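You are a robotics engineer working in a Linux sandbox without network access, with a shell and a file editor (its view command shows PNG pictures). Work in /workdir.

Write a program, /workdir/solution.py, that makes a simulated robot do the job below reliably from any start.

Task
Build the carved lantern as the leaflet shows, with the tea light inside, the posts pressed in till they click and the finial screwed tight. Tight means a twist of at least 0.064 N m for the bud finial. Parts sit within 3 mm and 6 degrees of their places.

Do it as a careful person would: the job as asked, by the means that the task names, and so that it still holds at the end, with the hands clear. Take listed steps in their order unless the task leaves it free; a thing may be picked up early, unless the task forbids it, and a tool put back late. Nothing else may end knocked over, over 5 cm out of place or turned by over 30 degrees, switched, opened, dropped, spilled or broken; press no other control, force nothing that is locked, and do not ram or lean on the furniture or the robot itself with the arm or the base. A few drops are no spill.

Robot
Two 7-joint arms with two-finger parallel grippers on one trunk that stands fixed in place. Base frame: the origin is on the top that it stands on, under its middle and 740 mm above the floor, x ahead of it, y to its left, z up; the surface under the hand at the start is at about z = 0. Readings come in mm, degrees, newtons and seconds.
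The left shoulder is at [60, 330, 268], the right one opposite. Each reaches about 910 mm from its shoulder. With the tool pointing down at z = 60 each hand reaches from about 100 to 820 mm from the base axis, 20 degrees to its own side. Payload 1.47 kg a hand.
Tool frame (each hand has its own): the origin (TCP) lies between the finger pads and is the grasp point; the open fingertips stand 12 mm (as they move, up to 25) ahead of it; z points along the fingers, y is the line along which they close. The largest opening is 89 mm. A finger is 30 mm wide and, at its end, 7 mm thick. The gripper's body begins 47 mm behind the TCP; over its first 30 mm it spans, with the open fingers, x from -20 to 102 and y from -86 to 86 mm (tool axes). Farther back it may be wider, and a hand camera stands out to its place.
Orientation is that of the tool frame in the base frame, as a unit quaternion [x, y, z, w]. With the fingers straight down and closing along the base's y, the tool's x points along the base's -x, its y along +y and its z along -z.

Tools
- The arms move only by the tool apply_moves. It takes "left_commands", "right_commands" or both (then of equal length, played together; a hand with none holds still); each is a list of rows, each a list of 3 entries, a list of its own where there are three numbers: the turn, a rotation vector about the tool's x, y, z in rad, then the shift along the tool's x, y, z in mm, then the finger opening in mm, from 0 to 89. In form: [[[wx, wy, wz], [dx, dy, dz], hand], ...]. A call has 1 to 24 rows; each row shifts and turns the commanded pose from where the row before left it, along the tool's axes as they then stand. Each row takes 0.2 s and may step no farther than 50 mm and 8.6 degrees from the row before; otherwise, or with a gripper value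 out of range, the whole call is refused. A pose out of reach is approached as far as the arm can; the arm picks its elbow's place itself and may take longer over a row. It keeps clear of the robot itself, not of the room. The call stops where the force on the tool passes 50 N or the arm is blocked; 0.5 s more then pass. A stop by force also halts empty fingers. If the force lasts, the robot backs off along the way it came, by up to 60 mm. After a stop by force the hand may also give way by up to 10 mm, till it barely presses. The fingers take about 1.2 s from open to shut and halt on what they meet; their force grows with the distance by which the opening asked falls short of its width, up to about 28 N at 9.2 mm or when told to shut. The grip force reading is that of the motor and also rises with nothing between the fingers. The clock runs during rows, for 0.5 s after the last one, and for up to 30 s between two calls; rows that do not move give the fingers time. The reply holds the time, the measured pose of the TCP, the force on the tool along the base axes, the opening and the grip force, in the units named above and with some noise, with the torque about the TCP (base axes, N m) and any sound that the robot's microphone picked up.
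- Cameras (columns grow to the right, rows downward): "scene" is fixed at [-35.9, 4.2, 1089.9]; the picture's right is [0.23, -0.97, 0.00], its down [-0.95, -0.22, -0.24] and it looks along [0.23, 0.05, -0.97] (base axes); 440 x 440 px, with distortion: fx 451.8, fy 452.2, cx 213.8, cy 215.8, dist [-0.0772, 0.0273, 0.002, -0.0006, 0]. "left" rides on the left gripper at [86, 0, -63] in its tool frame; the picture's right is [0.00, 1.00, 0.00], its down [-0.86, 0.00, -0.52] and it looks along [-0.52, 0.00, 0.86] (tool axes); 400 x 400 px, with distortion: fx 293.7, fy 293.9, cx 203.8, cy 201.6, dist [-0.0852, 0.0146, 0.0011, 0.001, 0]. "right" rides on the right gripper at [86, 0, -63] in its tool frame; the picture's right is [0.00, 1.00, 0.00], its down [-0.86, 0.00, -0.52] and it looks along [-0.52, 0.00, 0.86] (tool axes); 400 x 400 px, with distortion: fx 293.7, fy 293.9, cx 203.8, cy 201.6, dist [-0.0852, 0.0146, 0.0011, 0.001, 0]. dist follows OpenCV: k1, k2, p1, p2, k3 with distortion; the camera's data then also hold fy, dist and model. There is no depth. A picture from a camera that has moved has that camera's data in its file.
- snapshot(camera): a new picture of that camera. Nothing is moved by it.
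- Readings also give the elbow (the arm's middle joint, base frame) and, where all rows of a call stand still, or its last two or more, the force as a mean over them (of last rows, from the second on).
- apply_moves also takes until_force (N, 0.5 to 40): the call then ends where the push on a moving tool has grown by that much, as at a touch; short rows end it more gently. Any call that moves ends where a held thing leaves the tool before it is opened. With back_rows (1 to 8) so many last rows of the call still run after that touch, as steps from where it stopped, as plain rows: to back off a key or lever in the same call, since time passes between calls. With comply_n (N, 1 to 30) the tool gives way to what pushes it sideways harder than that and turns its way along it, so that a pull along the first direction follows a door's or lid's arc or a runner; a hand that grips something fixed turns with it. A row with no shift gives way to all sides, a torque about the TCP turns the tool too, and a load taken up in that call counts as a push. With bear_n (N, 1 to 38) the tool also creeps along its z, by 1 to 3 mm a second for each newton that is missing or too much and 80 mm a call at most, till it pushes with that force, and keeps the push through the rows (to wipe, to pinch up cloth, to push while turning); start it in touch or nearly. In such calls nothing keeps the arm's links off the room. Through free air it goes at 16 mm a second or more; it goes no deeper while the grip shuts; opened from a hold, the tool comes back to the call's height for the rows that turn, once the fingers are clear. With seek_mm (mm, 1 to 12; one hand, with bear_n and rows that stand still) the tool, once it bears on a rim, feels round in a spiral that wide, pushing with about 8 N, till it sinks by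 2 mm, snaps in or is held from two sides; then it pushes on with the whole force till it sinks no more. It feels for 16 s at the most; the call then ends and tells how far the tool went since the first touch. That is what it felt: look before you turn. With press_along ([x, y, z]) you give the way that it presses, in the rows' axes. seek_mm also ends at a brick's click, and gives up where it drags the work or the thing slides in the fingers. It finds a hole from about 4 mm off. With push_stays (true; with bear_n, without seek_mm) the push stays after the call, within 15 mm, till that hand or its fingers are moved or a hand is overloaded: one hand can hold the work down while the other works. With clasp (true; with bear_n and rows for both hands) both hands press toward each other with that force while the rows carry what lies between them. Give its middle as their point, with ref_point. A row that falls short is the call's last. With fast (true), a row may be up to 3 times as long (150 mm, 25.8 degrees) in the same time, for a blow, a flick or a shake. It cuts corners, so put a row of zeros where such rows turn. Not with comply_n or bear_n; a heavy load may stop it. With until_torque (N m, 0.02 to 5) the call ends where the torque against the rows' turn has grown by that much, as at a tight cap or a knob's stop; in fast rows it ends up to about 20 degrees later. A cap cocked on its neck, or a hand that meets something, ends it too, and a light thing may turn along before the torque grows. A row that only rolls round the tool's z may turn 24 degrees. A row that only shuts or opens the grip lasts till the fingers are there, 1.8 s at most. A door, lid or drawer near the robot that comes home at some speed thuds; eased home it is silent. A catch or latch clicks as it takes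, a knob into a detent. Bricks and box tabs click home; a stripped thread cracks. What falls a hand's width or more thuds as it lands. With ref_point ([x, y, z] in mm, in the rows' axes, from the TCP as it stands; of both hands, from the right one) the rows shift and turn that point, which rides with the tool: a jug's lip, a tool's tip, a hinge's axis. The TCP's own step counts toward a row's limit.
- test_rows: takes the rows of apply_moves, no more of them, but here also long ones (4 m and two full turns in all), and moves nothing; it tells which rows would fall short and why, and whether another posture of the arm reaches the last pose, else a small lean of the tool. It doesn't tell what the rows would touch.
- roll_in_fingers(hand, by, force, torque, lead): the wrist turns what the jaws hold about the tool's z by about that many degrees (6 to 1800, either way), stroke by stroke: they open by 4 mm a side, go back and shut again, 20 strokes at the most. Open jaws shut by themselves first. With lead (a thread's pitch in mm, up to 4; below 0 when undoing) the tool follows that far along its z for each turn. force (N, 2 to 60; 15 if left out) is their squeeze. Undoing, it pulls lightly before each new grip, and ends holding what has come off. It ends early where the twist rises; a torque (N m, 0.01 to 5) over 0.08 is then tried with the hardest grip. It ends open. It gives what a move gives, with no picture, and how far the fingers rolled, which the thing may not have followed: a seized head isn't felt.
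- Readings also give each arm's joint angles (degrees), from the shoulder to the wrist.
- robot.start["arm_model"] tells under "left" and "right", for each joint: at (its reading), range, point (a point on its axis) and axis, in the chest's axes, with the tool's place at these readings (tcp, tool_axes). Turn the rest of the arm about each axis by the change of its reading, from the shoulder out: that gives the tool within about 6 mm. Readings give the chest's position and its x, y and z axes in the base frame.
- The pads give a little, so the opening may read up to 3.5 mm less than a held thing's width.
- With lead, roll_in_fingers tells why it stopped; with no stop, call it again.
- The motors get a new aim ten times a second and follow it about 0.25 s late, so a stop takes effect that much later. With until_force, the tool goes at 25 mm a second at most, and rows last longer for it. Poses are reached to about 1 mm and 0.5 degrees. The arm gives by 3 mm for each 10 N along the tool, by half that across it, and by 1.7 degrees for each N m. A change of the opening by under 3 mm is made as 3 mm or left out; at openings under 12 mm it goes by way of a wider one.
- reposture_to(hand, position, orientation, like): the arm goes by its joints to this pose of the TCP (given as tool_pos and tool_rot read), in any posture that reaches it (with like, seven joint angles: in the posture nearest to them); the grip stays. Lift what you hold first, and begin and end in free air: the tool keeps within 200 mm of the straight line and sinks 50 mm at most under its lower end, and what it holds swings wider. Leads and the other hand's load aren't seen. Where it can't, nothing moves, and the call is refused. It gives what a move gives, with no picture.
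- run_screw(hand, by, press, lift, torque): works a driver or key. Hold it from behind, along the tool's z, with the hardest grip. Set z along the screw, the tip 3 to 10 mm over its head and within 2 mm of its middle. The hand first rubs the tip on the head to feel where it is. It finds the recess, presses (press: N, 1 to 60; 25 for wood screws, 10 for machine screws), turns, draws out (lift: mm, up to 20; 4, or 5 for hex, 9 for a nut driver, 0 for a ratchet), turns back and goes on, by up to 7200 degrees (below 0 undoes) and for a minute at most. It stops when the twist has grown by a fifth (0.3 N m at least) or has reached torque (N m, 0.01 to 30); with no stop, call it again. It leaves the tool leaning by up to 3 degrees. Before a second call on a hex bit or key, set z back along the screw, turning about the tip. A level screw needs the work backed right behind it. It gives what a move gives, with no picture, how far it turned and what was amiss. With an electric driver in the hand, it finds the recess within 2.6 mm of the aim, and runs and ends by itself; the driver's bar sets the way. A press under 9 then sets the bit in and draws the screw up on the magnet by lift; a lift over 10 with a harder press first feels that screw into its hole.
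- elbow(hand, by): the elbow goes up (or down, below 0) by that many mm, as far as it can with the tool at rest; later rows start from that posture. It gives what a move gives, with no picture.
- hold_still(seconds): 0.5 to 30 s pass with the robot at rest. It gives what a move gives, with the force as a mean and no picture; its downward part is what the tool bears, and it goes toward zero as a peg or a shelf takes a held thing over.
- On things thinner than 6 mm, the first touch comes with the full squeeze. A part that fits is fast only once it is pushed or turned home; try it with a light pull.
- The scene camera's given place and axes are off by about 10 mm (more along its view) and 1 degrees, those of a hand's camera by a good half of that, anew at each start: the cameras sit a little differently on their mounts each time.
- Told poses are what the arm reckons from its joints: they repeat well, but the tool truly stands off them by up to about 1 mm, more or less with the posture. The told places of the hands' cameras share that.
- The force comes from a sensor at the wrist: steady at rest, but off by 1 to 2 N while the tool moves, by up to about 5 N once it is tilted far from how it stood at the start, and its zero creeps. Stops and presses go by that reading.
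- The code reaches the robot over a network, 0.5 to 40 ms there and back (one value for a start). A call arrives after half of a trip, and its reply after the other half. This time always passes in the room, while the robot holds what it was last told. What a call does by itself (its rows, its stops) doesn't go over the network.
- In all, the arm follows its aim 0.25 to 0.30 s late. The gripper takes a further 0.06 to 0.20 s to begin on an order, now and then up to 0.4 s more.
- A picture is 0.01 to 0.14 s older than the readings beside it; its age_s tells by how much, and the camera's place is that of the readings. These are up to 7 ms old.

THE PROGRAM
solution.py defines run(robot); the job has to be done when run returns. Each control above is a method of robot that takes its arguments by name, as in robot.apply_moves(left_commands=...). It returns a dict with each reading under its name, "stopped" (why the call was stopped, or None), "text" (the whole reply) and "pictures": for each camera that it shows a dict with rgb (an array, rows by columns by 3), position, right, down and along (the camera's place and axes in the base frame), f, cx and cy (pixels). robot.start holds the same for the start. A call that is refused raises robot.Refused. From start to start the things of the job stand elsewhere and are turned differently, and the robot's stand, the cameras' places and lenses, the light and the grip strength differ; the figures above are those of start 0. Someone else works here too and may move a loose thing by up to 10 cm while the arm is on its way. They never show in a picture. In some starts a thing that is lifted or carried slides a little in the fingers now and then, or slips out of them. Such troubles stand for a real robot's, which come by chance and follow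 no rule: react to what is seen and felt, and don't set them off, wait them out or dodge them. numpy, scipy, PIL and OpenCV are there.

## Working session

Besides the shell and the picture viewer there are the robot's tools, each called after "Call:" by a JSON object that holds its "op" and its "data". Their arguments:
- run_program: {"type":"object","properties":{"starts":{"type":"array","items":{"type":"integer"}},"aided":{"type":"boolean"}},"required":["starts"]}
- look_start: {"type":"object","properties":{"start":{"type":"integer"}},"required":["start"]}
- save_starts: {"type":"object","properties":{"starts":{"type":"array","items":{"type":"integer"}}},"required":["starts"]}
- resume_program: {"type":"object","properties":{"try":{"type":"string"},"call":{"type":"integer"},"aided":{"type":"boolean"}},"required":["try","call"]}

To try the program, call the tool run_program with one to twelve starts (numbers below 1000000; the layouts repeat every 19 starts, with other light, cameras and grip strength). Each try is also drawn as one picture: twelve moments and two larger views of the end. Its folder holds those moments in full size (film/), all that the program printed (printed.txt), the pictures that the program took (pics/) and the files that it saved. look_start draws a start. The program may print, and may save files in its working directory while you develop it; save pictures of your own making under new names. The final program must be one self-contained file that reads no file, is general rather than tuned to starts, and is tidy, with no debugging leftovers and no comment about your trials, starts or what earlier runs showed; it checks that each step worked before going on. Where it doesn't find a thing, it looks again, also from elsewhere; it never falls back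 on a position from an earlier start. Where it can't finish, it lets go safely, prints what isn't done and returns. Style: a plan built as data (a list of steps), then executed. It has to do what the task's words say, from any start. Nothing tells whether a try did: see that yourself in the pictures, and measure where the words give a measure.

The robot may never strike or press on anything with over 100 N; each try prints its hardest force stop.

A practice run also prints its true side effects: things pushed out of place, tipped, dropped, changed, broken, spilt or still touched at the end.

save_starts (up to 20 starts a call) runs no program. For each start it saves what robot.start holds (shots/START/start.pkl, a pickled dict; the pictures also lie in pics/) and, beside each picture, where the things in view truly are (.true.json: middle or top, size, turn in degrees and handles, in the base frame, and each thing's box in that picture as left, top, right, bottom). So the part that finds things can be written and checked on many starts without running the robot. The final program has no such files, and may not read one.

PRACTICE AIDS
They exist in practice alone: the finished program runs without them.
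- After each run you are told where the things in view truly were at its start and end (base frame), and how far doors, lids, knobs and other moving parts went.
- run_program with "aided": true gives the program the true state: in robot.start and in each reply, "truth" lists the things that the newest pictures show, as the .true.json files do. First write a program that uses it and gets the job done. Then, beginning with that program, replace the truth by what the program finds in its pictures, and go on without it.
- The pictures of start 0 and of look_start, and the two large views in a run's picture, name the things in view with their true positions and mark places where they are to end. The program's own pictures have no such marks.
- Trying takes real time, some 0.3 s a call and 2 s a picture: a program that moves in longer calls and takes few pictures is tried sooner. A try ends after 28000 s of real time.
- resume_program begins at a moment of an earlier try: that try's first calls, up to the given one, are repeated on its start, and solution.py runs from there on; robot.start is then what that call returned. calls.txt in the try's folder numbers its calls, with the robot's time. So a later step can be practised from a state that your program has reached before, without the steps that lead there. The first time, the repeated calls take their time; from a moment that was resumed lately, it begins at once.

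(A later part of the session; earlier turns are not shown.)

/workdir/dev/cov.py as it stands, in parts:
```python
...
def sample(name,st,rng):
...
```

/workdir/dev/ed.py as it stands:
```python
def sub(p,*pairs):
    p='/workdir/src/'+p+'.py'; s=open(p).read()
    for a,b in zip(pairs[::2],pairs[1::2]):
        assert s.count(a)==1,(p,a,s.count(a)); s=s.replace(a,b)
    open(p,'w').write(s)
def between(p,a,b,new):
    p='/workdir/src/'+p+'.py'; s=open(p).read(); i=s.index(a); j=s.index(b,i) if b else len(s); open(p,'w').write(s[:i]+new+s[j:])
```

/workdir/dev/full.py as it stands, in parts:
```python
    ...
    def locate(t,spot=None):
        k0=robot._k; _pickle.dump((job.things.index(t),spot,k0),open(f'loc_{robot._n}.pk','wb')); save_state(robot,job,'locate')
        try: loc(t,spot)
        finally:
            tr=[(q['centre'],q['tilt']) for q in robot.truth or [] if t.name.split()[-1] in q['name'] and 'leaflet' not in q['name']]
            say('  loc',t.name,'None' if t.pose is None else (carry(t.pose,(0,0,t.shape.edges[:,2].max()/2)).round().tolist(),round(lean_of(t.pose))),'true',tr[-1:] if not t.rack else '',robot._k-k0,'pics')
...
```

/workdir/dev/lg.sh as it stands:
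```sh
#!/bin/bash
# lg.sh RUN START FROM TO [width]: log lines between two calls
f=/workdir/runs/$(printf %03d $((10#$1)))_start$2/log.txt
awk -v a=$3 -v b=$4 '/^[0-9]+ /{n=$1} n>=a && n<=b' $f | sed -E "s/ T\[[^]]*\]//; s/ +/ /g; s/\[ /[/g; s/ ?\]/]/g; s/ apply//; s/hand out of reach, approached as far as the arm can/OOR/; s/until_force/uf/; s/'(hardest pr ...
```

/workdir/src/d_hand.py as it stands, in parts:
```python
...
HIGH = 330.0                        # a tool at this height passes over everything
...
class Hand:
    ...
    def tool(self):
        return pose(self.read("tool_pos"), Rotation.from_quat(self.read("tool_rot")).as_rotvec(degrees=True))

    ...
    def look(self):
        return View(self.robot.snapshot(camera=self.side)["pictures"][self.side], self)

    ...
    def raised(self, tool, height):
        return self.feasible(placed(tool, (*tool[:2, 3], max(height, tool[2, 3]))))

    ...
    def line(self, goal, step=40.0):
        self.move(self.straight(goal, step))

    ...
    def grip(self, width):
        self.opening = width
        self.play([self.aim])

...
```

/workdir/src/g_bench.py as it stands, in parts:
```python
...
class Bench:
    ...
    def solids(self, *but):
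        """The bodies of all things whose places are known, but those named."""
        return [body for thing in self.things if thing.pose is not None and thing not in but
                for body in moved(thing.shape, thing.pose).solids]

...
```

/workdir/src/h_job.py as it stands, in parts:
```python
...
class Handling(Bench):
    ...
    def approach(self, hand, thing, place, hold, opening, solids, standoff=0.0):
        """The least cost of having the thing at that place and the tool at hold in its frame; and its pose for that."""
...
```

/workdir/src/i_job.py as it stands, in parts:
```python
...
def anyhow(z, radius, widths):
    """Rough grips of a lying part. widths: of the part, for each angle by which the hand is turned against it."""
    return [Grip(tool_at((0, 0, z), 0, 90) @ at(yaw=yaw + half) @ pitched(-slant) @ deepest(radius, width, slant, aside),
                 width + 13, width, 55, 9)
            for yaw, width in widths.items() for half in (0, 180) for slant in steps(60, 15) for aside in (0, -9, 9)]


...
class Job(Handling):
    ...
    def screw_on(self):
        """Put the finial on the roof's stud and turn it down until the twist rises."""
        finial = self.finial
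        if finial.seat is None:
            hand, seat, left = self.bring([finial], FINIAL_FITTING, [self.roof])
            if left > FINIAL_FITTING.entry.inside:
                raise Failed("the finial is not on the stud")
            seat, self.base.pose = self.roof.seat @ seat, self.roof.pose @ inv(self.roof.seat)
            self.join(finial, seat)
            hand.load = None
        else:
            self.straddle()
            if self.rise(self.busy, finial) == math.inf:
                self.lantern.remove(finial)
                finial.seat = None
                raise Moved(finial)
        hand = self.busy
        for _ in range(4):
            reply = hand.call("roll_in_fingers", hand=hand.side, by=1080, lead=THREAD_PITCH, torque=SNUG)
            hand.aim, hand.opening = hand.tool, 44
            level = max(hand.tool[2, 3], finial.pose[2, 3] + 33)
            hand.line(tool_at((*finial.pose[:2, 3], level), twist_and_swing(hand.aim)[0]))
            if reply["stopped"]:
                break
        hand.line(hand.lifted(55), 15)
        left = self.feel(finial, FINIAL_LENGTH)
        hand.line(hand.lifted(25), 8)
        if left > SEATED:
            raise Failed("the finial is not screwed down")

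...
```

```bash
cd /workdir/dev; ./lg.sh 32 96 226 242 260; echo; ./lg.sh 32 98 684 696 260; echo; ./lg.sh 32 96 655 664 200; python3 st.py 32
```

```text
226 l [472.3 573.4 306.6] y-82.1 [4.92 -12.47] F[-0.3, 0.2, -0.1] w55.9 g0.0 J[-67 1 31 104 13 78 58] el560 []
227 l [520.7 331.9 299.6] y-92.0 [6.13 -16.16] F[-0.2, -0.2, 0.4] w55.9 g0.1 J[-51 -9 40 114 24 72 69] el564 []
228 l [521.4 331.4 85.3] y-92.1 [6.08 -16.24] F[-0.3, -0.1, 0.5] w55.9 g0.1 J[-50 13 45 134 14 34 70] el544 []
229 snap left # 35
sight finial follow [-0.83 -0.41 0.09 0. 0. -0.02] 0.75 77 | [-0.88 -0.55 0.05 0. 0. -0.09] 0.76 78 
230 l [520.9 330.3 76.6] y-92.0 [6.22 -16.24] F[-0.1, 0.4, 0.3] w55.9 g0.1 J[-49 15 44 134 13 32 71] el542 []
231 l [525.9 316.6 32.2] y-91.6 [6.66 -16.09] F[-0.4, 0.4, 0.2] w55.9 g0.1 J[-43 22 39 134 8 24 75] el524 {'uf': 5} []
232 snap left # 36
sight finial follow [-0.03 -0.04 0.04 0. 0. 0.02] 0.75 77 | [0.01 -0.03 0.04 0. 0. 0.21] 0.76 78 
233 l [526.5 316.9 34.9] y-91.7 [6.92 -16.17] F[-1.9, 0.8, 6.8] w41.3 g26.3 J[-43 22 40 134 8 24 74] el525 []
234 l [524.9 316.7 56.7] y-91.6 [6.57 -16.35] F[-1.2, 0.9, 2.7] w0.0 g21.9 J[-45 18 42 134 11 28 74] el534 ['stopped in row 4 (left hand): the held thing left the tool; the commanded pose is now the measured one']
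! c234 s3 get the finial ready: the finial slipped out of the fingers
235 snap left # 37
== state 235 locate
236 l [524.6 315.9 134.7] y-91.6 [6.65 -16.27] F[-0.4, 0.2, 0.1] w0.0 g21.9 J[-49 5 45 131 20 42 70] el557 ['stopped in row 3 (left hand): the held thing left the tool; the commanded pose is now the measured one']
237 l [526. 316.2 57.2] y-92.1 [6.23 -16.41] F[0.1, 0.4, 0.5] w0.0 g22.0 J[-44 18 40 134 11 29 73] el534 []
 loc finial None true [([541.0, 300.0, 15.0], 113)] 0 pics
== state 237 locate
238 l [513.7 279. 333.1] y-98.5 [5.94 -13.16] F[-0.2, 0.3, 0.5] w0.0 g21.8 J[-50 -12 44 110 23 77 71] el563 []
239 l [332.3 61.7 355.8] y-154.6 [2.59 12.01] F[-0.2, 0.4, 0.1] w0.0 g22.4 J[-18 -42 48 120 23 81 48] el509 []
240 elbow l [332.2 61.6 355.8] y-154.6 [2.62 12.12] F[-0.4, 0.2, -0.1] w0.0 g21.4 J[21 -26 23 121 0 76 68] el552 {'by': 300} ['left OOR: row 1', ]
241 l [154.2 17.3 372.6] y163.3 [0.03 30.94] F[-0.3, 0.5, 0.1] w0.0 g22.9 J[44 -50 31 136 -1 70 53] el490 []
242 elbow l [154.7 17.3 372.7] y163.4 [-0.04 30.82] F[-0.4, 0.0, 0.3] w0.0 g21.8 J[82 -40 8 134 -25 76 76] el526 {'by': 300} ['left OOR: row 1', ]

684 l [295.7 413.1 132.] y-163.0 [-0.03 -0.23] F[0.1, 0.2, -0.1] w54.3 g0.0 J[-18 -39 -1 167 -1 52 -2] el529 
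685 snap left # 102
sight roof follow [0.78 -0.81 0.03 0. 0. -0.12] 0.78 178 | [0.84 -0.87 0.01 0. 0. -0.13] 0.77 175 
686 l [296.3 412.3 124.5] y-163.0 [-0.02 -0.11] F[-0.1, 0.2, 0.0] w54.3 g0.1 J[-18 -38 -1 168 -1 50 -2] el532 
687 l [296.6 412.5 71.2] y-163.0 [-0.02 -0.11] F[-0.1, 0.1, -0.5] w54.3 g0.1 J[-18 -27 -1 172 -1 35 -2] el553 {'uf': 5} 
688 snap left # 103
sight roof follow [0.32 -0.08 0.15 0. 0. 0.01] 0.52 100 | [0.33 -0.08 0.14 0. 0. 0.02] 0.51 99 
689 l [296.6 412.5 71.] y-163.0 [-0.08 0.24] F[-0.2, -0.1, -0.4] w23.5 g27.8 J[-18 -27 -1 172 -1 35 -2] el553 
690 l [296.5 412.6 97.1] y-163.0 [-0.08 0.24] F[-0.2, 0.2, 0.5] w5.1 g16.6 J[-18 -33 -1 170 -1 43 -2] el542 ['stopped in row 4 (left hand): the held thing left the tool; the commanded pose is now the measured one']
! c690 s24 put the roof on the fr: the roof slipped out of the fingers
691 snap left # 104
== state 691 locate
692 l [295.5 411.8 243.8] y-163.0 [-0.08 0.24] F[0.0, 0.2, -0.1] w0.0 g22.7 J[-18 -47 -1 152 -1 74 -1] el506 ['stopped in row 4 (left hand): the held thing left the tool; the commanded pose is now the measured one']
693 l [296.2 412.9 175.3] y-163.1 [-0.08 0.24] F[0.3, 0.3, -0.1] w0.0 g22.8 J[-18 -44 -1 162 -1 62 -1] el516 
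 loc roof None true [([297.0, 413.0, 39.0], 0)] 0 pics
== state 693 locate
694 l [248.6 473.3 363.6] y-141.9 [0.27 24.83] F[0.1, 0.4, -0.6] w0.0 g22.9 J[-28 -70 -4 150 -7 76 8] el415 
695 l [234.8 486.1 372.5] y-136.6 [-0.3 30.97] F[0.3, -0.1, -0.5] w0.0 g22.3 J[-32 -76 -3 152 -9 74 10] el388 
696 l [234.8 486. 372.8] y-136.6 [-0.3 30.97] F[0.3, 0.1, -0.5] w0.0 g22.3 J[-32 -76 -3 152 -9 74 10] el388 

655 r [247.2 22.3 221.4] y-104.3 [0.14 0.18] F[-0.3, 0.7, -1.6] w23.5 g28.0 J[62 -13 0 132 0 61 -14] el565 {'bear_n': 5, 'press_along': [-0.00, 6.92e-05, 0.99]} []
656 r [246.9 21.2 217.5] y-105.1 [0.26 0.52] F[3.2, 0.5, 4.3] w23.5 g27.6 J[60 -13 2 133 0 60 -13] el565 {'bear_n': 5, 'press_along': [-0.00, 6.92e-05, 0.99], 'seek_mm': 2} ['the right tool went since
657 r [246.6 21.1 217.6] y-104.8 [0.33 0.61] F[1.5, 1.5, -0.4] w23.5 g27.6 J[60 -14 2 133 0 60 -14] el565 {'uf': 8} ['TOUCH']
658 r [245.3 21.6 217.5] y-104.4 [-0.04 0.32] F[-0.3, 0.7, 0.7] w39.1 g0.0 J[60 -13 2 133 1 60 -14] el565 []
659 r [245. 20.4 276.9] y-104.4 [-0.04 0.32] F[-0.7, 0.7, 0.8] w39.1 g0.0 J[60 -16 2 125 1 70 -14] el564 []
660 snap right # 105
rise roof follow [0.05 0.05 -0.48 0. 0. 0.12] 0.76 174 | [0.15 0.15 -0.76 0. 0. 0.16] 0.78 181 
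RISE roof -0.48
661 r [245. 20.4 276.9] y-104.4 [-0.04 0.32] F[-0.8, 0.6, 0.8] w39.1 g0.1 J[60 -16 2 125 1 70 -14] el564 []
== state 661 next 25
===== 25 screw the finial on
! c661 s25 screw the finial on: there is no way to carry the finial
662 r [180.7 -11.3 358.3] y-148.4 [-0.02 23.63] F[-0.9, 0.9, 0.8] w39.1 g0.1 J[52 -45 19 138 0 66 36] el512 []
663 r [162. -23.3 368.6] y-163.7 [-0.14 30.84] F[-1.2, 1.3, 0.8] w38.9 g0.1 J[46 -50 29 137 -2 70 54] el490 []
664 elbow r [161.9 -23.2 368.5] y-163.4 [-0.21 30.74] F[-1.5, 1.0, 1.0] w39.1 g0.1 J[69 -43 15 137 -18 73 68] el516 {'by': 300} ['right OOR: row 1', ]
032_start95 slides s19c484[ 3.1 -1.4 -0.3]@0.99 s21c528[-0.1  1.7  1.2]@0.97 | lowfit s1c127@0.56 s1c129@0.56 s3c205@0.4 | reoffers {} | rise 0.1 -0.6 0.8 2.1 0.6 0.7 1.3 -0.5 1.1 -0.1 -0.1 -0.6
032_start96 slides s15c476[ 3.4  1.6 -0.6]@0.96 s17c506[ 2.1 -1.2  0.4]@0.99 s24c650[ 0.1  6.5 -0.5]@0.74 | lowfit s1c150@0.58 | reoffers {} | rise -0.0 0.5 0.7 1.0 1.0 1.7 1.2 1.4 1.4 0.9 0.1 -0.5
032_start97 slides s15c418[ 1.9  0.1 -0. ]@0.98 | lowfit s1c146@0.59 s1c152@0.57 s1c178@0.57 s1c184@0.57 s3c261@0.47 | reoffers {'1': 2} | rise inf -0.4 0.4 1.0 0.7 0.8 0.9 0.6 1.4 1.7 1.3 -0.1 -0.7
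032_start98 slides s2c179[ 2.  -2.2 -0. ]@0.57 s3c206[ 0.8 -2.3  0. ]@0.77 s7c344[ 1.6  2.2 -0.3]@0.84 s13c421[-1.9  9.5  2.3]@0.82 | lowfit s1c137@0.52 s1c139@0.52 s2c185@0.51 s4c312@0.54 s25c797@0.53 | reoffers {} | rise 0.7 0.9 -0.2 0.9 1.1 0.6 0.9 0.6 0.7 1.1 -0.2 0.0
032_start99 slides s7c265[ 1.6 -0.9  0.6]@0.7 s13c341[ 0.6 22.5  0.3]@0.72 s15c372[ 1.7 -0.7  0.1]@0.99 s17c403[ 1.6 -0.3 -0.1]@0.96 s19c431[ 2.1 -0.7 -0.2]@0.98 s21c477[ 3.5 -1.3 -0.6]@0.9 | lowfit s1c168@0.58 | reoffers {} | rise 0.6 0.2 1.4 1.1 1.1 0.5 1.6 0.9 1.1 1.4 0.2 0.0
032_start100 slides s4c241[0.2 2.4 0. ]@0.94 s10c301[-0.4  2.9  0.3]@0.91 s17c412[ 1.3 -1.6  0.7]@1.0 s17c414[-1.6  7.5 -2.1]@0.97 s21c470[ 2.5  5.5 -0. ]@0.91 s23c516[ 0.6  5.8 -0.5]@0.79 | lowfit s2c170@0.57 | reoffers {} | rise 0.1 -0.3 0.9 1.1 0.6 1.3 1.6 0.9 2.1 1.0 0.3 -0.7
032_start101 slides s7c264[-0.1  3.4 -0.1]@0.81 s15c368[ 2.   0.2 -0.1]@0.96 s21c470[0.2 1.9 0.3]@0.93 s23c513[-0.1  4.5 -0.4]@0.79 s25c581[ 4.5 10.2 -0. ]@0.85 | lowfit s2c182@0.58 | reoffers {} | rise -0.0 0.7 0.4 1.1 0.6 1.1 1.1 0.8 0.7 1.4 0.2 -0.3
032_start102 slides s15c397[ 2.5 -1.2 -0.2]@0.96 s19c455[ 1.8 -0.8  0.2]@0.98 s21c499[ 3.2 -1.8 -0.6]@0.86 | lowfit s1c151@0.57 s1c153@0.57 s1c157@0.57 s2c183@0.56 s2c185@0.59 s2c189@0.52 | reoffers {} | rise -0.1 -0.1 0.9 0.7 0.4 0.7 1.7 0.6 1.4 0.9 0.7 -0.2
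032_start103 slides | lowfit s2c239@0.59 | reoffers {} | rise 0.0 -0.4 1.3 1.0 1.5 0.9 0.8 1.2 1.3 -0.3 0.2 -0.5
032_start104 slides s4c296[ 0.2 16.8  0.7]@0.88 s13c402[-1.4 14.8  0.7]@0.88 s17c463[-0.5  1.8  1.1]@0.97 s19c491[-0.2  1.9  1. ]@1.0 | lowfit s1c208@0.58 s2c241@0.56 | reoffers {} | rise 0.5 0.2 1.1 0.7 1.1 0.6 0.3 0.3 0.9 0.4 0.5 -0.3
032_start105 slides s2c240[-5.   7.5  0. ]@0.66 s2c270[2.1 4.  0. ]@0.29 s2c274[ 1.4 -1.7 -0. ]@0.36 s7c361[ 0.2  4.4 -0.2]@0.8 s13c428[-0.   4.1 -0. ]@0.89 s15c476[ 2.8  3.7 -0.9]@0.94 s21c593[ 2.2 -1.7  0.2]@1.0 | lowfit s2c268@0.15 s2c277@0.24 s2c281@0.33 | reoffers {'2': 2} | rise -0.4 1.8 0.3 0.8 0.4 0.8 0.5 1.3 1.8 2.2 0.0 -0.7
032_start106 slides | lowfit | reoffers {} | rise -0.1 -0.4 1.4 1.1 1.2 1.1 1.4 1.3 0.1 1.2 -0.0 -0.3
```

```bash
cd /workdir/dev; grep -n -E "^(plan|== state|!|  loc|located|set down)" ../runs/032_start96/log.txt | sed -n 1,40p | cut -c1-200; ./lg.sh 32 96 290 312 220
```

```text
151:== state 123 next 1
153:plan cup left 5.02 [ 39.  12.  -0. 139.  -0.  28. -96.] [ 59.  -0.   0. 152.  -1.  29.  -0.]
203:== state 160 next 2
205:plan tea light right 2.66 [ 77. -16.  -0. 172.   2.  24. -15.] [  6.  -2.  -0. 157.   3.  24.   3.]
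245:plan tea light right 3.35 load [ 63.   4.   0. 143.   2.  33.   0.]
279:== state 212 next 3
281:plan finial left 5.64 [ -3.  18.  -0. 132.  33.  29.  57.] [  4.   4.  -0. 156.  18.   9.  69.]
307:! c234 s3 get the finial ready: the finial slipped out of the fingers
309:== state 235 locate
312:  loc finial None true [([541.0, 300.0, 15.0], 113)] 0 pics
313:== state 237 locate
381:located finial [533. 302.  15.] 90 0.86 222
382:  loc finial ([533.0, 302.0, 15.0], 90) true [([533.0, 303.0, 14.0], 90)] 11 pics
383:plan finial left 5.38 [ -0.  17.  -0. 134.  33.  25.  90.] [ -2.  14.  -0. 135.  17.  41.  39.]
398:! c311 s3 get the finial ready: the finial slipped out of the fingers
400:== state 312 locate
416:located finial [483. 259.  23.] 0 0.88 151
417:  loc finial ([483.0, 259.0, 23.0], 0) true [([482.0, 260.0, 23.0], 0)] 3 pics
419:== state 326 next 4
421:plan post left 0.49 [ 31. -18.   0. 156.  -1.  42.  33.] [ 67. -20.   0. 157.  -1.  43.   9.]
464:== state 350 next 5
473:== state 356 next 6
476:== state 357 next 7
478:plan post left 0.65 [ 27.  -8.   0. 147.  -3.  41.  30.] [ 65.  -2.   0. 139.  -0.  43.   6.]
530:== state 383 next 8
539:== state 389 next 9
542:== state 390 next 10
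544:plan post left 0.89 [ 37. -27.   0. 164.  -2.  44.  39.] [ 52.  -2.   0. 139.  -1.  43.  84.]
585:== state 412 next 11
594:== state 418 next 12
597:== state 419 next 13
599:plan post right 3.41 [ 71.  17.   0. 115.   1.  48. -21.] [ 64.   7.   0. 128.   0.  45.  33.]
656:== state 457 next 14
665:== state 463 next 15
667:plan panel right 4.17 [ 35. -13.  -0. 155.   1.  38. -57.] [ 57.  -8.  -0. 145.   1.  42.  24.]
711:== state 488 next 16
719:== state 493 next 17
721:plan panel right 0.92 [ 31.  -4.  -0. 146.   3.  38. -63.] [ 67. -11.  -0. 148.   2.  42. -57.]
773:== state 519 next 18
781:== state 524 next 19
290 l [469.6 563.6 368.] y152.6 [-0.12 27.36] F[-0.4, 0.3, 0.3] w0.0 g21.9 J[-77 -13 32 111 34 74 -81] el563 []
291 l [503.8 462.5 372.9] y132.1 [-0.23 31.1] F[-0.3, 0.6, 0.5] w0.0 g21.7 J[-72 -13 36 110 39 80 -92] el563 []
292 l [503.7 462.6 372.9] y132.1 [-0.23 31.1] F[-0.4, 0.6, 0.4] w0.0 g22.1 J[-72 -13 36 110 39 80 -92] el563 []
293 snap left # 46
294 l [342.5 311.8 372.9] y177.7 [0.32 30.86] F[-0.6, 0.6, 0.0] w0.0 g22.1 J[-52 -76 23 146 43 84 -39] el384 []
295 elbow l [342.8 311.9 373.] y177.6 [0.4 30.86] F[-0.3, 0.3, 0.2] w0.0 g22.1 J[-1 -65 2 150 4 64 -2] el439 {'by': 300} ['left OOR: row 1', ]
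296 l [342.8 311.8 373.3] y177.5 [-0.09 30.74] F[-0.3, 0.4, 0.2] w0.0 g22.3 J[-1 -65 3 150 4 64 -2] el440 []
297 snap left # 47
298 l [500.8 151.4 373.2] y-136.9 [-0.06 30.81] F[-0.3, 0.4, -0.3] w0.0 g22.2 J[-40 -23 63 109 -8 69 69] el547 []
299 l [500.4 151.5 373.] y-137.1 [-0.07 30.94] F[-0.5, 0.4, -0.2] w0.0 g21.9 J[-40 -23 63 110 -8 68 68] el547 []
300 snap left # 48
find finial [512.84 311.21 14.5 113.12 -25.64 113.12] 0.95 2.87 0.52
flat [(np.float64(0.86), 222)]
located finial [533. 302. 15.] 90 0.86 222
 loc finial ([533.0, 302.0, 15.0], 90) true [([533.0, 303.0, 14.0], 90)] 11 pics
plan finial left 5.38 [-0. 17. -0. 134. 33. 25. 90.] [-2. 14. -0. 135. 17. 41. 39.]
301 l [517. 262.6 287.2] y-88.1 [0.19 1.78] F[-0.6, 0.8, 0.0] w48.5 g0.0 J[-59 -8 65 110 5 73 96] el561 []
302 l [519.3 325.7 239.] y-60.4 [0.12 -14.82] F[-0.8, 0.5, 0.1] w48.5 g0.0 J[-61 -11 53 124 27 60 98] el562 []
303 l [519. 324.6 82.1] y-60.6 [0.02 -15.29] F[-0.8, -0.3, -0.1] w48.5 g0.1 J[-58 14 54 137 5 29 110] el545 []
304 snap left # 49
sight finial follow [-0.33 0.39 -0.04 0. 0. 0.07] 0.74 71 | [-0.38 0.57 0.03 0. 0. 0.49] 0.74 71 
305 l [519.9 324. 74.] y-60.5 [0. -15.3] F[-0.5, 0.3, -0.3] w48.5 g0.0 J[-56 16 52 137 4 27 111] el542 []
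306 l [526.1 313.7 29.2] y-60.5 [0.13 -14.81] F[-0.7, 0.2, 0.4] w48.5 g0.0 J[-46 23 42 136 -5 21 118] el522 {'uf': 5} []
307 snap left # 50
sight finial follow [0.02 -0. 0.06 0. 0. -0.01] 0.73 66 | [0.02 0. 0.06 0. 0. 0.01] 0.73 66 
308 l [525.9 313.7 29.2] y-60.5 [0.13 -14.81] F[-0.7, 0.2, 0.5] w29.3 g28.3 J[-46 23 42 136 -5 20 118] el522 []
309 l [525.8 313.6 54.] y-60.6 [0.14 -14.83] F[-0.5, 0.3, 0.1] w29.3 g28.0 J[-51 20 48 136 -3 24 117] el531 []
310 l [492.5 312.6 212.3] y-92.6 [0.01 -14.79] F[-0.4, 0.3, 0.0] w29.3 g28.4 J[-58 -8 52 125 23 64 70] el563 []
311 l [459.8 311.5 212.3] y-123.1 [0.24 -14.77] F[-0.7, 0.2, 0.4] w0.0 g17.8 J[-59 -9 52 125 20 72 42] el562 ['heard: thud', 'stopped in row 4 (left hand): the held thing left the tool; the commanded pose is now the meas
! c311 s3 get the finial ready: the finial slipped out of the fingers
312 snap left # 51
== state 312 locate
```

```bash
cd /workdir/dev; ./lg.sh 32 97 143 160 220; echo; ./lg.sh 32 105 200 284 200 | grep -v -E "^[0-9]+ (elbow|snap)|astray|gathered|^find|^flat" | tail -62
```

```text
143 elbow l [336.2 59.9 214.] y106.0 [-0.07 0.09] F[-0.3, 0.1, -0.8] w47.6 g27.3 J[0 -20 41 135 15 62 -42] el557 {'by': 300} ['left OOR: row 1']
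144 l [272.2 55.7 213.9] y129.4 [0.15 -0.31] F[0.1, -0.2, -0.7] w47.6 g27.0 J[3 -32 44 141 24 66 -19] el536 
145 l [272.6 55.4 100.1] y129.4 [0.16 0.2] F[-0.3, -0.2, -0.4] w47.6 g26.2 J[-1 -18 55 152 23 41 -15] el556 
146 snap left # 25
load follow [-0.02 -0.02 -0.12 0. -0. 0.] 0.59 79 | [0.06 -0.03 -0.2 0. -0. 0.] 0.58 78 
sight base follow [-0.31 0.21 0.12 0. 0. -0.01] 0.91 141 | [-0.32 0.22 0.11 0. 0. -0.01] 0.91 141 
147 l [271.9 56.3 63.9] y129.4 [0.16 0.2] F[-0.2, -0.1, -0.8] w47.6 g27.1 J[-6 -9 60 154 16 32 -10] el561 {'uf': 4} 
148 snap left # 26
load follow [0.05 0.02 -0.04 -0. -0. 0.] 0.61 81 | [0.1 0.02 -0.09 -0. -0. 0.] 0.59 79 
sight base follow [-0.06 -0.23 0. 0. 0. -0.02] 0.92 157 | [-0.06 -0.23 0. 0. 0. -0.02] 0.92 157 
149 l [271.9 56.3 64.1] y129.4 [0.16 0.2] F[-0.3, 0.1, -0.8] w47.6 g27.3 J[-6 -10 60 154 16 32 -10] el561 
offer (0, 0)
150 l [271.6 56. 58.8] y129.4 [0.16 0.2] F[-0.2, -0.3, -0.7] w47.6 g27.1 J[-7 -8 61 154 14 30 -8] el562 {'uf': 4} 
151 l [271.9 55.8 51.1] y129.4 [-0.05 0.1] F[-0.7, -0.2, 0.4] w47.6 g27.0 J[-9 -5 62 154 10 28 -5] el562 {'uf': 3} ['TOUCH']
152 snap left # 27
load follow [0.08 -0.02 -0.03 -0. -0. -0.] 0.57 76 | [0.18 -0.03 -0.11 -0. -0. -0.] 0.57 76 
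153 l [272.2 55.6 51.1] y129.4 [0.01 0.26] F[-0.3, -0.2, 0.4] w47.6 g27.3 J[-9 -5 63 154 9 28 -5] el562 {'uf': 4} ['TOUCH']
154 l [272.2 55.7 51.1] y129.4 [0.01 0.26] F[-0.3, -0.2, 0.0] w62.9 g0.1 J[-9 -5 63 154 9 28 -5] el562 
155 l [272.2 55.2 106.7] y129.3 [0.1 0.05] F[-0.1, -0.1, -0.3] w62.9 g0.1 J[0 -19 53 151 23 43 -16] el555 
156 snap left # 28
rise cup follow [-0.13 -0.43 -0.01 0. 0. 0.] 0.23 25 | [-0.06 -0.25 -2.36 0. 0. 0.] 0.24 26 
RISE cup inf
! c156 s1 put the cup in the bas: the cup is not where it was
== state 156 locate
157 l [307.5 78. 342.7] y116.7 [0.12 8.56] F[-0.6, -0.8, 0.1] w0.0 g22.8 J[8 -36 26 128 20 78 -36] el533 
158 l [385.3 155.6 374.5] y86.2 [-0.28 30.76] F[-1.9, -1.7, 1.1] w0.0 g23.3 J[13 -28 -3 125 30 80 -88] el552 
159 l [384.2 154.9 374.6] y86.2 [0.03 31.28] F[-1.7, -1.8, 0.7] w0.0 g22.3 J[13 -28 -3 125 30 80 -88] el552 
160 snap left # 29

located tea light [485. 199. 14.] 139 0.98 171.7
 loc tea light ([485.0, 199.0, 14.0], 139) true [([485.0, 199.0, 14.0], 138)] 3 pics
228 l [479.9 189. 192.4] y-139.1 [-2.85 -4.69] F[0.6, -0.4, 0.2] w54.8 g0.0 J[23 1 -6 121 3 63 57] el560 
229 l [479.7 188. 103.8] y-139.4 [-2.8 -4.59] F[0.6, -0.3, 0.4] w54.8 g0.0 J[23 9 -5 128 4 49 55] el550 
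sight tea light follow [0.11 -0.67 -0.01 0. 0. 0.04] 0.86 70 | [0.11 -0.62 -0.03 0. 0. 1.22] 0.88 72 
231 l [479.1 188.5 95.3] y-139.4 [-2.8 -4.59] F[0.6, -0.1, 0.3] w54.8 g0.0 J[22 9 -5 128 4 47 55] el549 
232 l [474.8 187.1 48.8] y-139.4 [-2.8 -4.59] F[0.5, -0.2, 0.6] w54.8 g0.0 J[22 15 -4 131 6 40 54] el538 {'uf': 5} 
sight tea light follow [0.17 -0.07 -0.05 0. 0. 0.15] 0.86 57 | [0.14 -0.08 -0.03 0. 0. 0.99] 0.86 57 
234 l [474.7 187.2 48.8] y-139.4 [-2.8 -4.59] F[0.5, -0.1, 0.5] w37.6 g26.8 J[22 15 -4 131 6 40 54] el538 
235 l [474.9 187.1 74.] y-139.4 [-2.8 -4.59] F[0.7, -0.1, 0.2] w37.6 g27.7 J[23 11 -4 130 5 44 55] el545 
236 l [472.4 176.3 351.7] y-141.8 [3.42 -8.71] F[0.5, -0.3, -0.1] w37.6 g26.6 J[21 -6 -5 103 9 85 53] el565 
237 l [446.2 89.6 351.4] y-162.4 [54.19 -40.87] F[0.6, -0.5, -0.2] w37.6 g26.5 J[19 0 -17 116 63 95 6] el561 
238 l [407.8 18. 352.8] y-180.0 [98.3 -69.04] F[1.8, -0.4, 1.0] w37.6 g25.9 J[20 28 -11 115 94 132 -11] el502 
239 l [407.5 17.8 352.5] y-180.0 [98.22 -68.99] F[1.8, -0.3, 1.0] w37.6 g26.6 J[20 28 -11 115 94 132 -11] el502 
load follow [-0.39 -0.04 -0.11 0. 0. 0.] 0.35 19 | [-4.99 0.05 7.52 0. 0. 0.] 0.66 42 SHIFT
241 r [-20.9 -831.9 337.3] y81.1 [-15.21 8.77] F[-0.4, 0.0, -0.1] w55.2 g0.1 J[-118 -1 12 103 17 72 -12] el562 
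242 r [268.5 -755.2 345.7] y116.8 [-32.29 18.9] F[-0.4, 0.3, -0.7] w55.2 g0.1 J[-105 -12 22 117 44 72 -33] el565 
243 r [444.8 -539.7 353.] y152.2 [-49.56 28.6] F[-0.3, -0.3, 0.0] w55.2 g0.1 J[-91 -20 31 128 68 85 -52] el559 
244 r [459.4 -283.9 361.2] y-171.5 [-66.97 39.] F[-0.6, -0.1, -0.3] w55.2 g0.0 J[-73 -23 37 138 82 105 -64] el554 
245 r [393.5 -147.2 366.7] y-149.9 [-77.77 44.9] F[-0.8, -0.3, -0.2] w55.2 g0.1 J[-62 -24 43 145 89 117 -70] el551 
246 r [394.2 -147.9 366.4] y-149.8 [-77.95 44.86] F[-0.7, -0.2, -0.1] w55.2 g0.1 J[-62 -24 43 144 89 117 -70] el552 
247 r [393.1 -72.7 366.9] y-149.7 [-77.86 44.77] F[-0.4, -0.2, -0.2] w55.2 g0.1 J[-54 -30 48 147 102 111 -66] el539 
248 r [393.2 -37.6 366.6] y-149.7 [-77.69 44.99] F[-0.6, -0.2, -0.3] w55.2 g0.1 J[-50 -31 51 147 107 107 -64] el536 {'uf': 4} 
249 r [394.8 -39.7 363.8] y-150.4 [-77.65 44.69] F[3.3, -2.4, -1.7] w37.6 g27.8 J[-50 -31 51 147 107 106 -64] el536 
250 l [405.5 17.7 357.3] y178.4 [99.19 -68.25] F[1.8, -0.4, 1.2] w55.2 g0.0 J[20 28 -11 115 94 133 -10] el503 
251 l [447.7 74.6 311.8] y-180.0 [97.93 -69.12] F[1.8, -0.5, 1.1] w55.2 g0.1 J[14 38 -13 106 89 138 -12] el465 
252 l [532.5 309.4 329.6] y-155.4 [79.1 -56.22] F[1.5, -0.8, 0.2] w55.2 g0.1 J[-3 36 -32 94 82 137 -8] el480 
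253 l [476.1 598.4 330.2] y-127.2 [58.38 -41.1] F[1.3, -0.7, -0.6] w55.2 g0.0 J[-28 39 -47 77 74 134 -8] el474 
254 l [252.1 804.3 329.1] y-99.5 [37.08 -26.3] F[1.5, -0.3, -0.7] w55.2 g0.1 J[-50 41 -62 66 64 129 -13] el472 
256 l [-62.4 842.6 329.6] y-71.1 [16.05 -11.17] F[1.2, -0.1, -0.2] w55.2 g0.0 J[-80 26 -44 73 31 103 -11] el516 
257 l [-286.4 744.5 329.7] y-50.2 [-0.1 -0.05] F[0.6, -0.1, 0.3] w55.2 g0.0 J[-82 21 -60 84 18 85 -12] el532 
258 l [-287.3 742.9 329.8] y-50.1 [-0.1 -0.05] F[0.7, 0.0, 0.3] w55.2 g0.1 J[-82 21 -60 84 18 85 -12] el532 
259 l [-287.2 743. 329.8] y-50.1 [-0.1 -0.05] F[0.8, -0.1, 0.3] w55.2 g0.0 J[-82 21 -60 84 18 85 -12] el532 
260 repos l [-287.4 744.1 329.9] y-50.1 [-0.1 -0.05] F[0.8, -0.1, 0.3] w55.2 g0.1 J[-127 12 -3 85 1 83 0] el543 {like: [-130.49, 12.49, -0.0, 84.65, -0.43, 82.84, 2.99]} 
261 r [398. -13.9 368.6] y-141.0 [-28.33 16.44] F[-0.2, -0.3, -0.4] w37.2 g27.4 J[-60 -46 58 112 70 104 -42] el492 
263 r [399.8 -0.1 368.9] y-136.0 [-0.02 0.26] F[-0.7, 0.1, -0.8] w37.2 g28.0 J[-22 -1 65 94 1 86 -1] el561 
264 r [399.4 0.1 359.7] y-135.8 [-0.06 0.15] F[-0.5, -0.1, -0.6] w37.2 g28.0 J[-22 -2 65 96 2 84 -1] el562 
plan tea light right 3.26 load [62. -3. -0. 151. 1. 32. -3.]
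265 r [230.5 -14.3 220.8] y-115.5 [0.69 0.24] F[-0.4, -0.2, -0.6] w37.2 g28.1 J[2 -36 52 138 29 69 -28] el524 
267 r [231.4 -13.3 118.2] y-115.3 [0.69 0.24] F[-0.6, 0.3, -0.7] w37.2 g28.1 J[48 -12 14 149 3 42 -5] el565 
load follow [0.03 0.08 0.02 -0. 0. 0.] 0.15 12 | [4.25 0.01 1.67 -0. 0. 0.] 0.24 20 
sight base follow [0.05 0.56 -0.02 0. 0. -0.14] 0.29 70 | [7.67 2.6 0.02 0. 0. 0.3] 0.78 206 SHIFT
269 r [238.2 -9.9 83.1] y-115.3 [0.68 0.65] F[-0.4, -0.3, -0.8] w37.2 g28.1 J[47 -5 15 150 1 34 -4] el564 {'uf': 4} 
load follow [0.05 -0. 0.02 0. 0. -0.] 0.12 10 | [1.86 0.08 4.25 0. 0. -0.] 0.24 20 
sight base follow [-0.13 0.15 0.01 0. 0. 0.05] 0.8 167 | [-0.14 0.17 0.02 0. 0. 0.06] 0.8 168 
271 r [237. -11.9 87.4] y-115.3 [0.75 0.75] F[-0.6, -0.1, -0.8] w37.2 g28.1 J[47 -6 15 150 2 35 -5] el565 
offer (0, 0)
272 r [237. -12.3 81.4] y-115.3 [0.68 0.65] F[-0.3, -0.2, -0.7] w37.2 g27.8 J[47 -5 15 150 1 34 -4] el564 {'uf': 4} 
273 r [237.1 -11.9 78.8] y-115.3 [0.68 0.65] F[-0.5, 0.0, 0.1] w37.2 g28.5 J[46 -5 15 150 1 34 -4] el564 {'uf': 3} ['TOUCH']
load follow [0.19 0.03 0.05 -0. -0. 0.] 0.26 22 | [1.39 0.02 -1.67 -0. -0. 0.] 0.36 31 SHIFT
275 r [236.8 -12.4 85.3] y-115.3 [0.68 0.65] F[-0.4, 0.1, -0.8] w37.2 g27.9 J[47 -6 15 150 2 35 -5] el565 
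276 r [236.6 -12.9 85.3] y-115.3 [0.69 0.24] F[-0.6, 0.1, -0.7] w37.2 g27.6 J[46 -6 15 150 1 36 -4] el565 {'uf': 4} 
load follow [0.17 0.07 0.08 0. -0. 0.] 0.24 21 | [2.61 0.1 3.2 0. -0. 0.] 0.28 25 
sight base follow [-0.01 0. 0.03 0. 0. -0.03] 0.75 171 | [-0.01 0. 0.03 0. 0. -0.03] 0.75 170 
278 r [236.5 -12.9 85.2] y-115.3 [0.73 0.08] F[-0.5, -0.2, -0.7] w37.2 g27.9 J[47 -6 15 150 1 36 -4] el565 
offer (0, 0)
279 r [235.9 -14.2 80.9] y-115.3 [0.73 0.08] F[-0.4, -0.3, -0.7] w37.2 g27.9 J[46 -5 15 150 1 35 -4] el564 {'uf': 4} 
280 r [236.1 -13.9 79.1] y-115.3 [0.73 0.08] F[-0.6, -0.1, -0.2] w37.2 g27.6 J[46 -5 15 150 1 34 -4] el564 {'uf': 3} ['TOUCH']
load follow [-0.18 0.03 -0.09 -0. 0. 0.] 0.33 28 | [4.37 0.09 -3.21 -0. 0. 0.] 0.34 30 
282 r [236.5 -13.1 78.4] y-115.3 [0.69 0.24] F[-1.2, -0.9, 4.5] w37.2 g27.5 J[46 -5 15 150 1 34 -4] el564 {'bear_n': 5, 'press_along': [-0.00, -0.00, 0.99]} 
283 r [232.9 -13.4 71.5] y-115.2 [0.34 1.82] F[-0.8, -0.1, 0.6] w37.2 g27.4 J[46 -5 15 152 2 30 -5] el564 {'bear_n': 5, 'press_along': [-0.00, -0.00, 0.99], 'seek_mm': 2} ['the right tool went since t
284 r [233.4 -13.1 71.5] y-115.3 [0.34 1.82] F[-0.2, -0.2, 0.1] w37.2 g28.2 J[46 -5 15 152 2 30 -5] el564 {'uf': 4} ['TOUCH']
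```

```bash
cd /workdir/dev; cat cov.py; python3 - <<'EOF'
from ed import *
sub('i_job','''            hand.load = None
            hand.look()  # dev
            self.locate(thing, hand.tool[:2, 3])
''','''            hand.load = None
            hand.look()  # dev
            hand.grip(hand.hold.width + 16)
            hand.line(hand.raised(hand.aim, min(hand.aim[2, 3] + 60, HIGH)))
            self.locate(thing, hand.tool[:2, 3])
''')
EOF
```

```text
from sim import *
import io,contextlib,copy
def stage(st,upto):
    j=make(st)
    parts=[(j.cup,CUP_FITTING.seats[0]),(j.light,LIGHT_FITTING.seats[0]),*zip(j.posts,POST_FITTING.seats),*zip(j.panels,PANEL_FITTING.seats),(j.frame,FRAME_FITTING.seats[0]),(j.roof,ROOF_FITTING.seats[0])]
    for p,s in parts[:upto]: p.racked=False; j.join(p,s)
    return j
def rest(t,tilt):
    T=pitched(tilt); p=carry(T,t.shape.edges[:,:3]); return at(-p[:,0].mean(),0,-p[:,2].min())@T
CASES={'finial':('finial',12,FINIAL_FITTING,90,120),'lightside':('light',1,LIGHT_FITTING,90,120),'light138':('light',1,LIGHT_FITTING,138,60),'cup':('cup',0,CUP_FITTING,0,50),'cup180':('cup',0,CUP_FITTING,180,80),
 'roof':('roof',11,ROOF_FITTING,0,30),'roof137':('roof',11,ROOF_FITTING,137,50),'frame':('frame',10,FRAME_FITTING,0,30)}
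def sample(name,st,rng):
    attr,upto,F,tilt,far=CASES[name]; j=stage(st,upto); t=getattr(j,attr); so=j.solids(t); R=rest(t,tilt); a,b=t.pose[:2,3],j.base.pose[:2,3]
    for _ in range(200):
        s=rng.uniform(); p=a+(b-a)*s+rng.normal(size=2)*(20+_); yaw=rng.uniform(0,360); T=at(*p,0,yaw)@R; pts=carry(T,t.shape.edges[:,:3])
        if j.room(pts,so)>1: break
    d=at(yaw=yaw+90+rng.normal()*20)[:3,0]
    for _ in range(int(rng.exponential(far)/2)):
        if j.room(pts+2*d,so)<0.5: break
        pts=pts+2*d; T=pose(2*d)@T
    t.pose=T; return j,t,F
def takeable(j,t,F):
    so=j.solids(t)
    return any(j.approach(h,t,t.pose,g.pose,g.opening,so)[0]<math.inf for g in F.grips+F.spare+F.under*(lean_of(t.pose)>90)+F.rough for h in j.hands)
if __name__=='__main__':
  for name in sys.argv[1:]:
    bad=[]; n=0; t0=time.time()
    for st in range(19):
        for r in range(4):
            j,t,F=sample(name,st,np.random.default_rng(st*100+r)); n+=1
            if not takeable(j,t,F): bad.append((st,r,*mid(t).round().astype(int).tolist()[:2],round(j.room(carry(t.pose,t.shape.edges[:,:3]),j.solids(t))))) if (mid:=lambda t:carry(t.pose,t.shape.edges[:,:3]).mean(0)) else 0
    print(name,len(bad),'of',n,f'{time.time()-t0:.0f}s',bad[:14],flush=True)
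```

```bash
cd /workdir/dev; cat > /tmp/c3.py <<'EOF'
import sys; sys.path.insert(0,'/workdir/dev')
from cov import *
name=sys.argv[1]
if name=='finial': sets={'0':{0:29},'35':{35:35,145:35},'90':{90:44},'65':{65:43,115:43},'50':{50:40,130:40}}; z,r=22,14.5
else: sets={'0':{0:38},'25':{25:43,155:43},'90':{90:37},'60':{60:41,120:41}}; z,r=10,19
rows=[]
for st in range(19):
    for k in range(4):
        j,t,F=sample(name,st,np.random.default_rng(st*100+k)); so=j.solids(t)
        ok=lambda gs: any(j.approach(h,t,t.pose,g.pose,g.opening,so)[0]<math.inf for g in gs for h in j.hands)
        if ok(F.grips+F.spare): continue
        rows.append([n for n,w in sets.items() if ok(anyhow(z,r,w))])
import collections; print(name,len(rows),collections.Counter(map(tuple,rows)))
EOF
(python3 /tmp/c3.py finial & python3 /tmp/c3.py lightside; wait)
```

```text
lightside 36 Counter({('90', '60'): 8, ('25', '60'): 8, ('60',): 6, ('25', '90', '60'): 5, (): 3, ('0', '25', '90', '60'): 2, ('25',): 1, ('0', '90', '60'): 1, ('0', '60'): 1, ('0', '25', '60'): 1})
finial 42 Counter({(): 8, ('35', '90', '65', '50'): 6, ('35', '65', '50'): 4, ('90', '65'): 4, ('0', '35', '65', '50'): 3, ('0', '35'): 3, ('0',): 2, ('65', '50'): 2, ('90',): 2, ('65',): 1, ('50',): 1, ('35',): 1, ('0', '35', '50'): 1, ('35', '65'): 1, ('35', '50'): 1, ('0', '35', '90', '65', '50'): 1, ('0', '50'): 1})
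```

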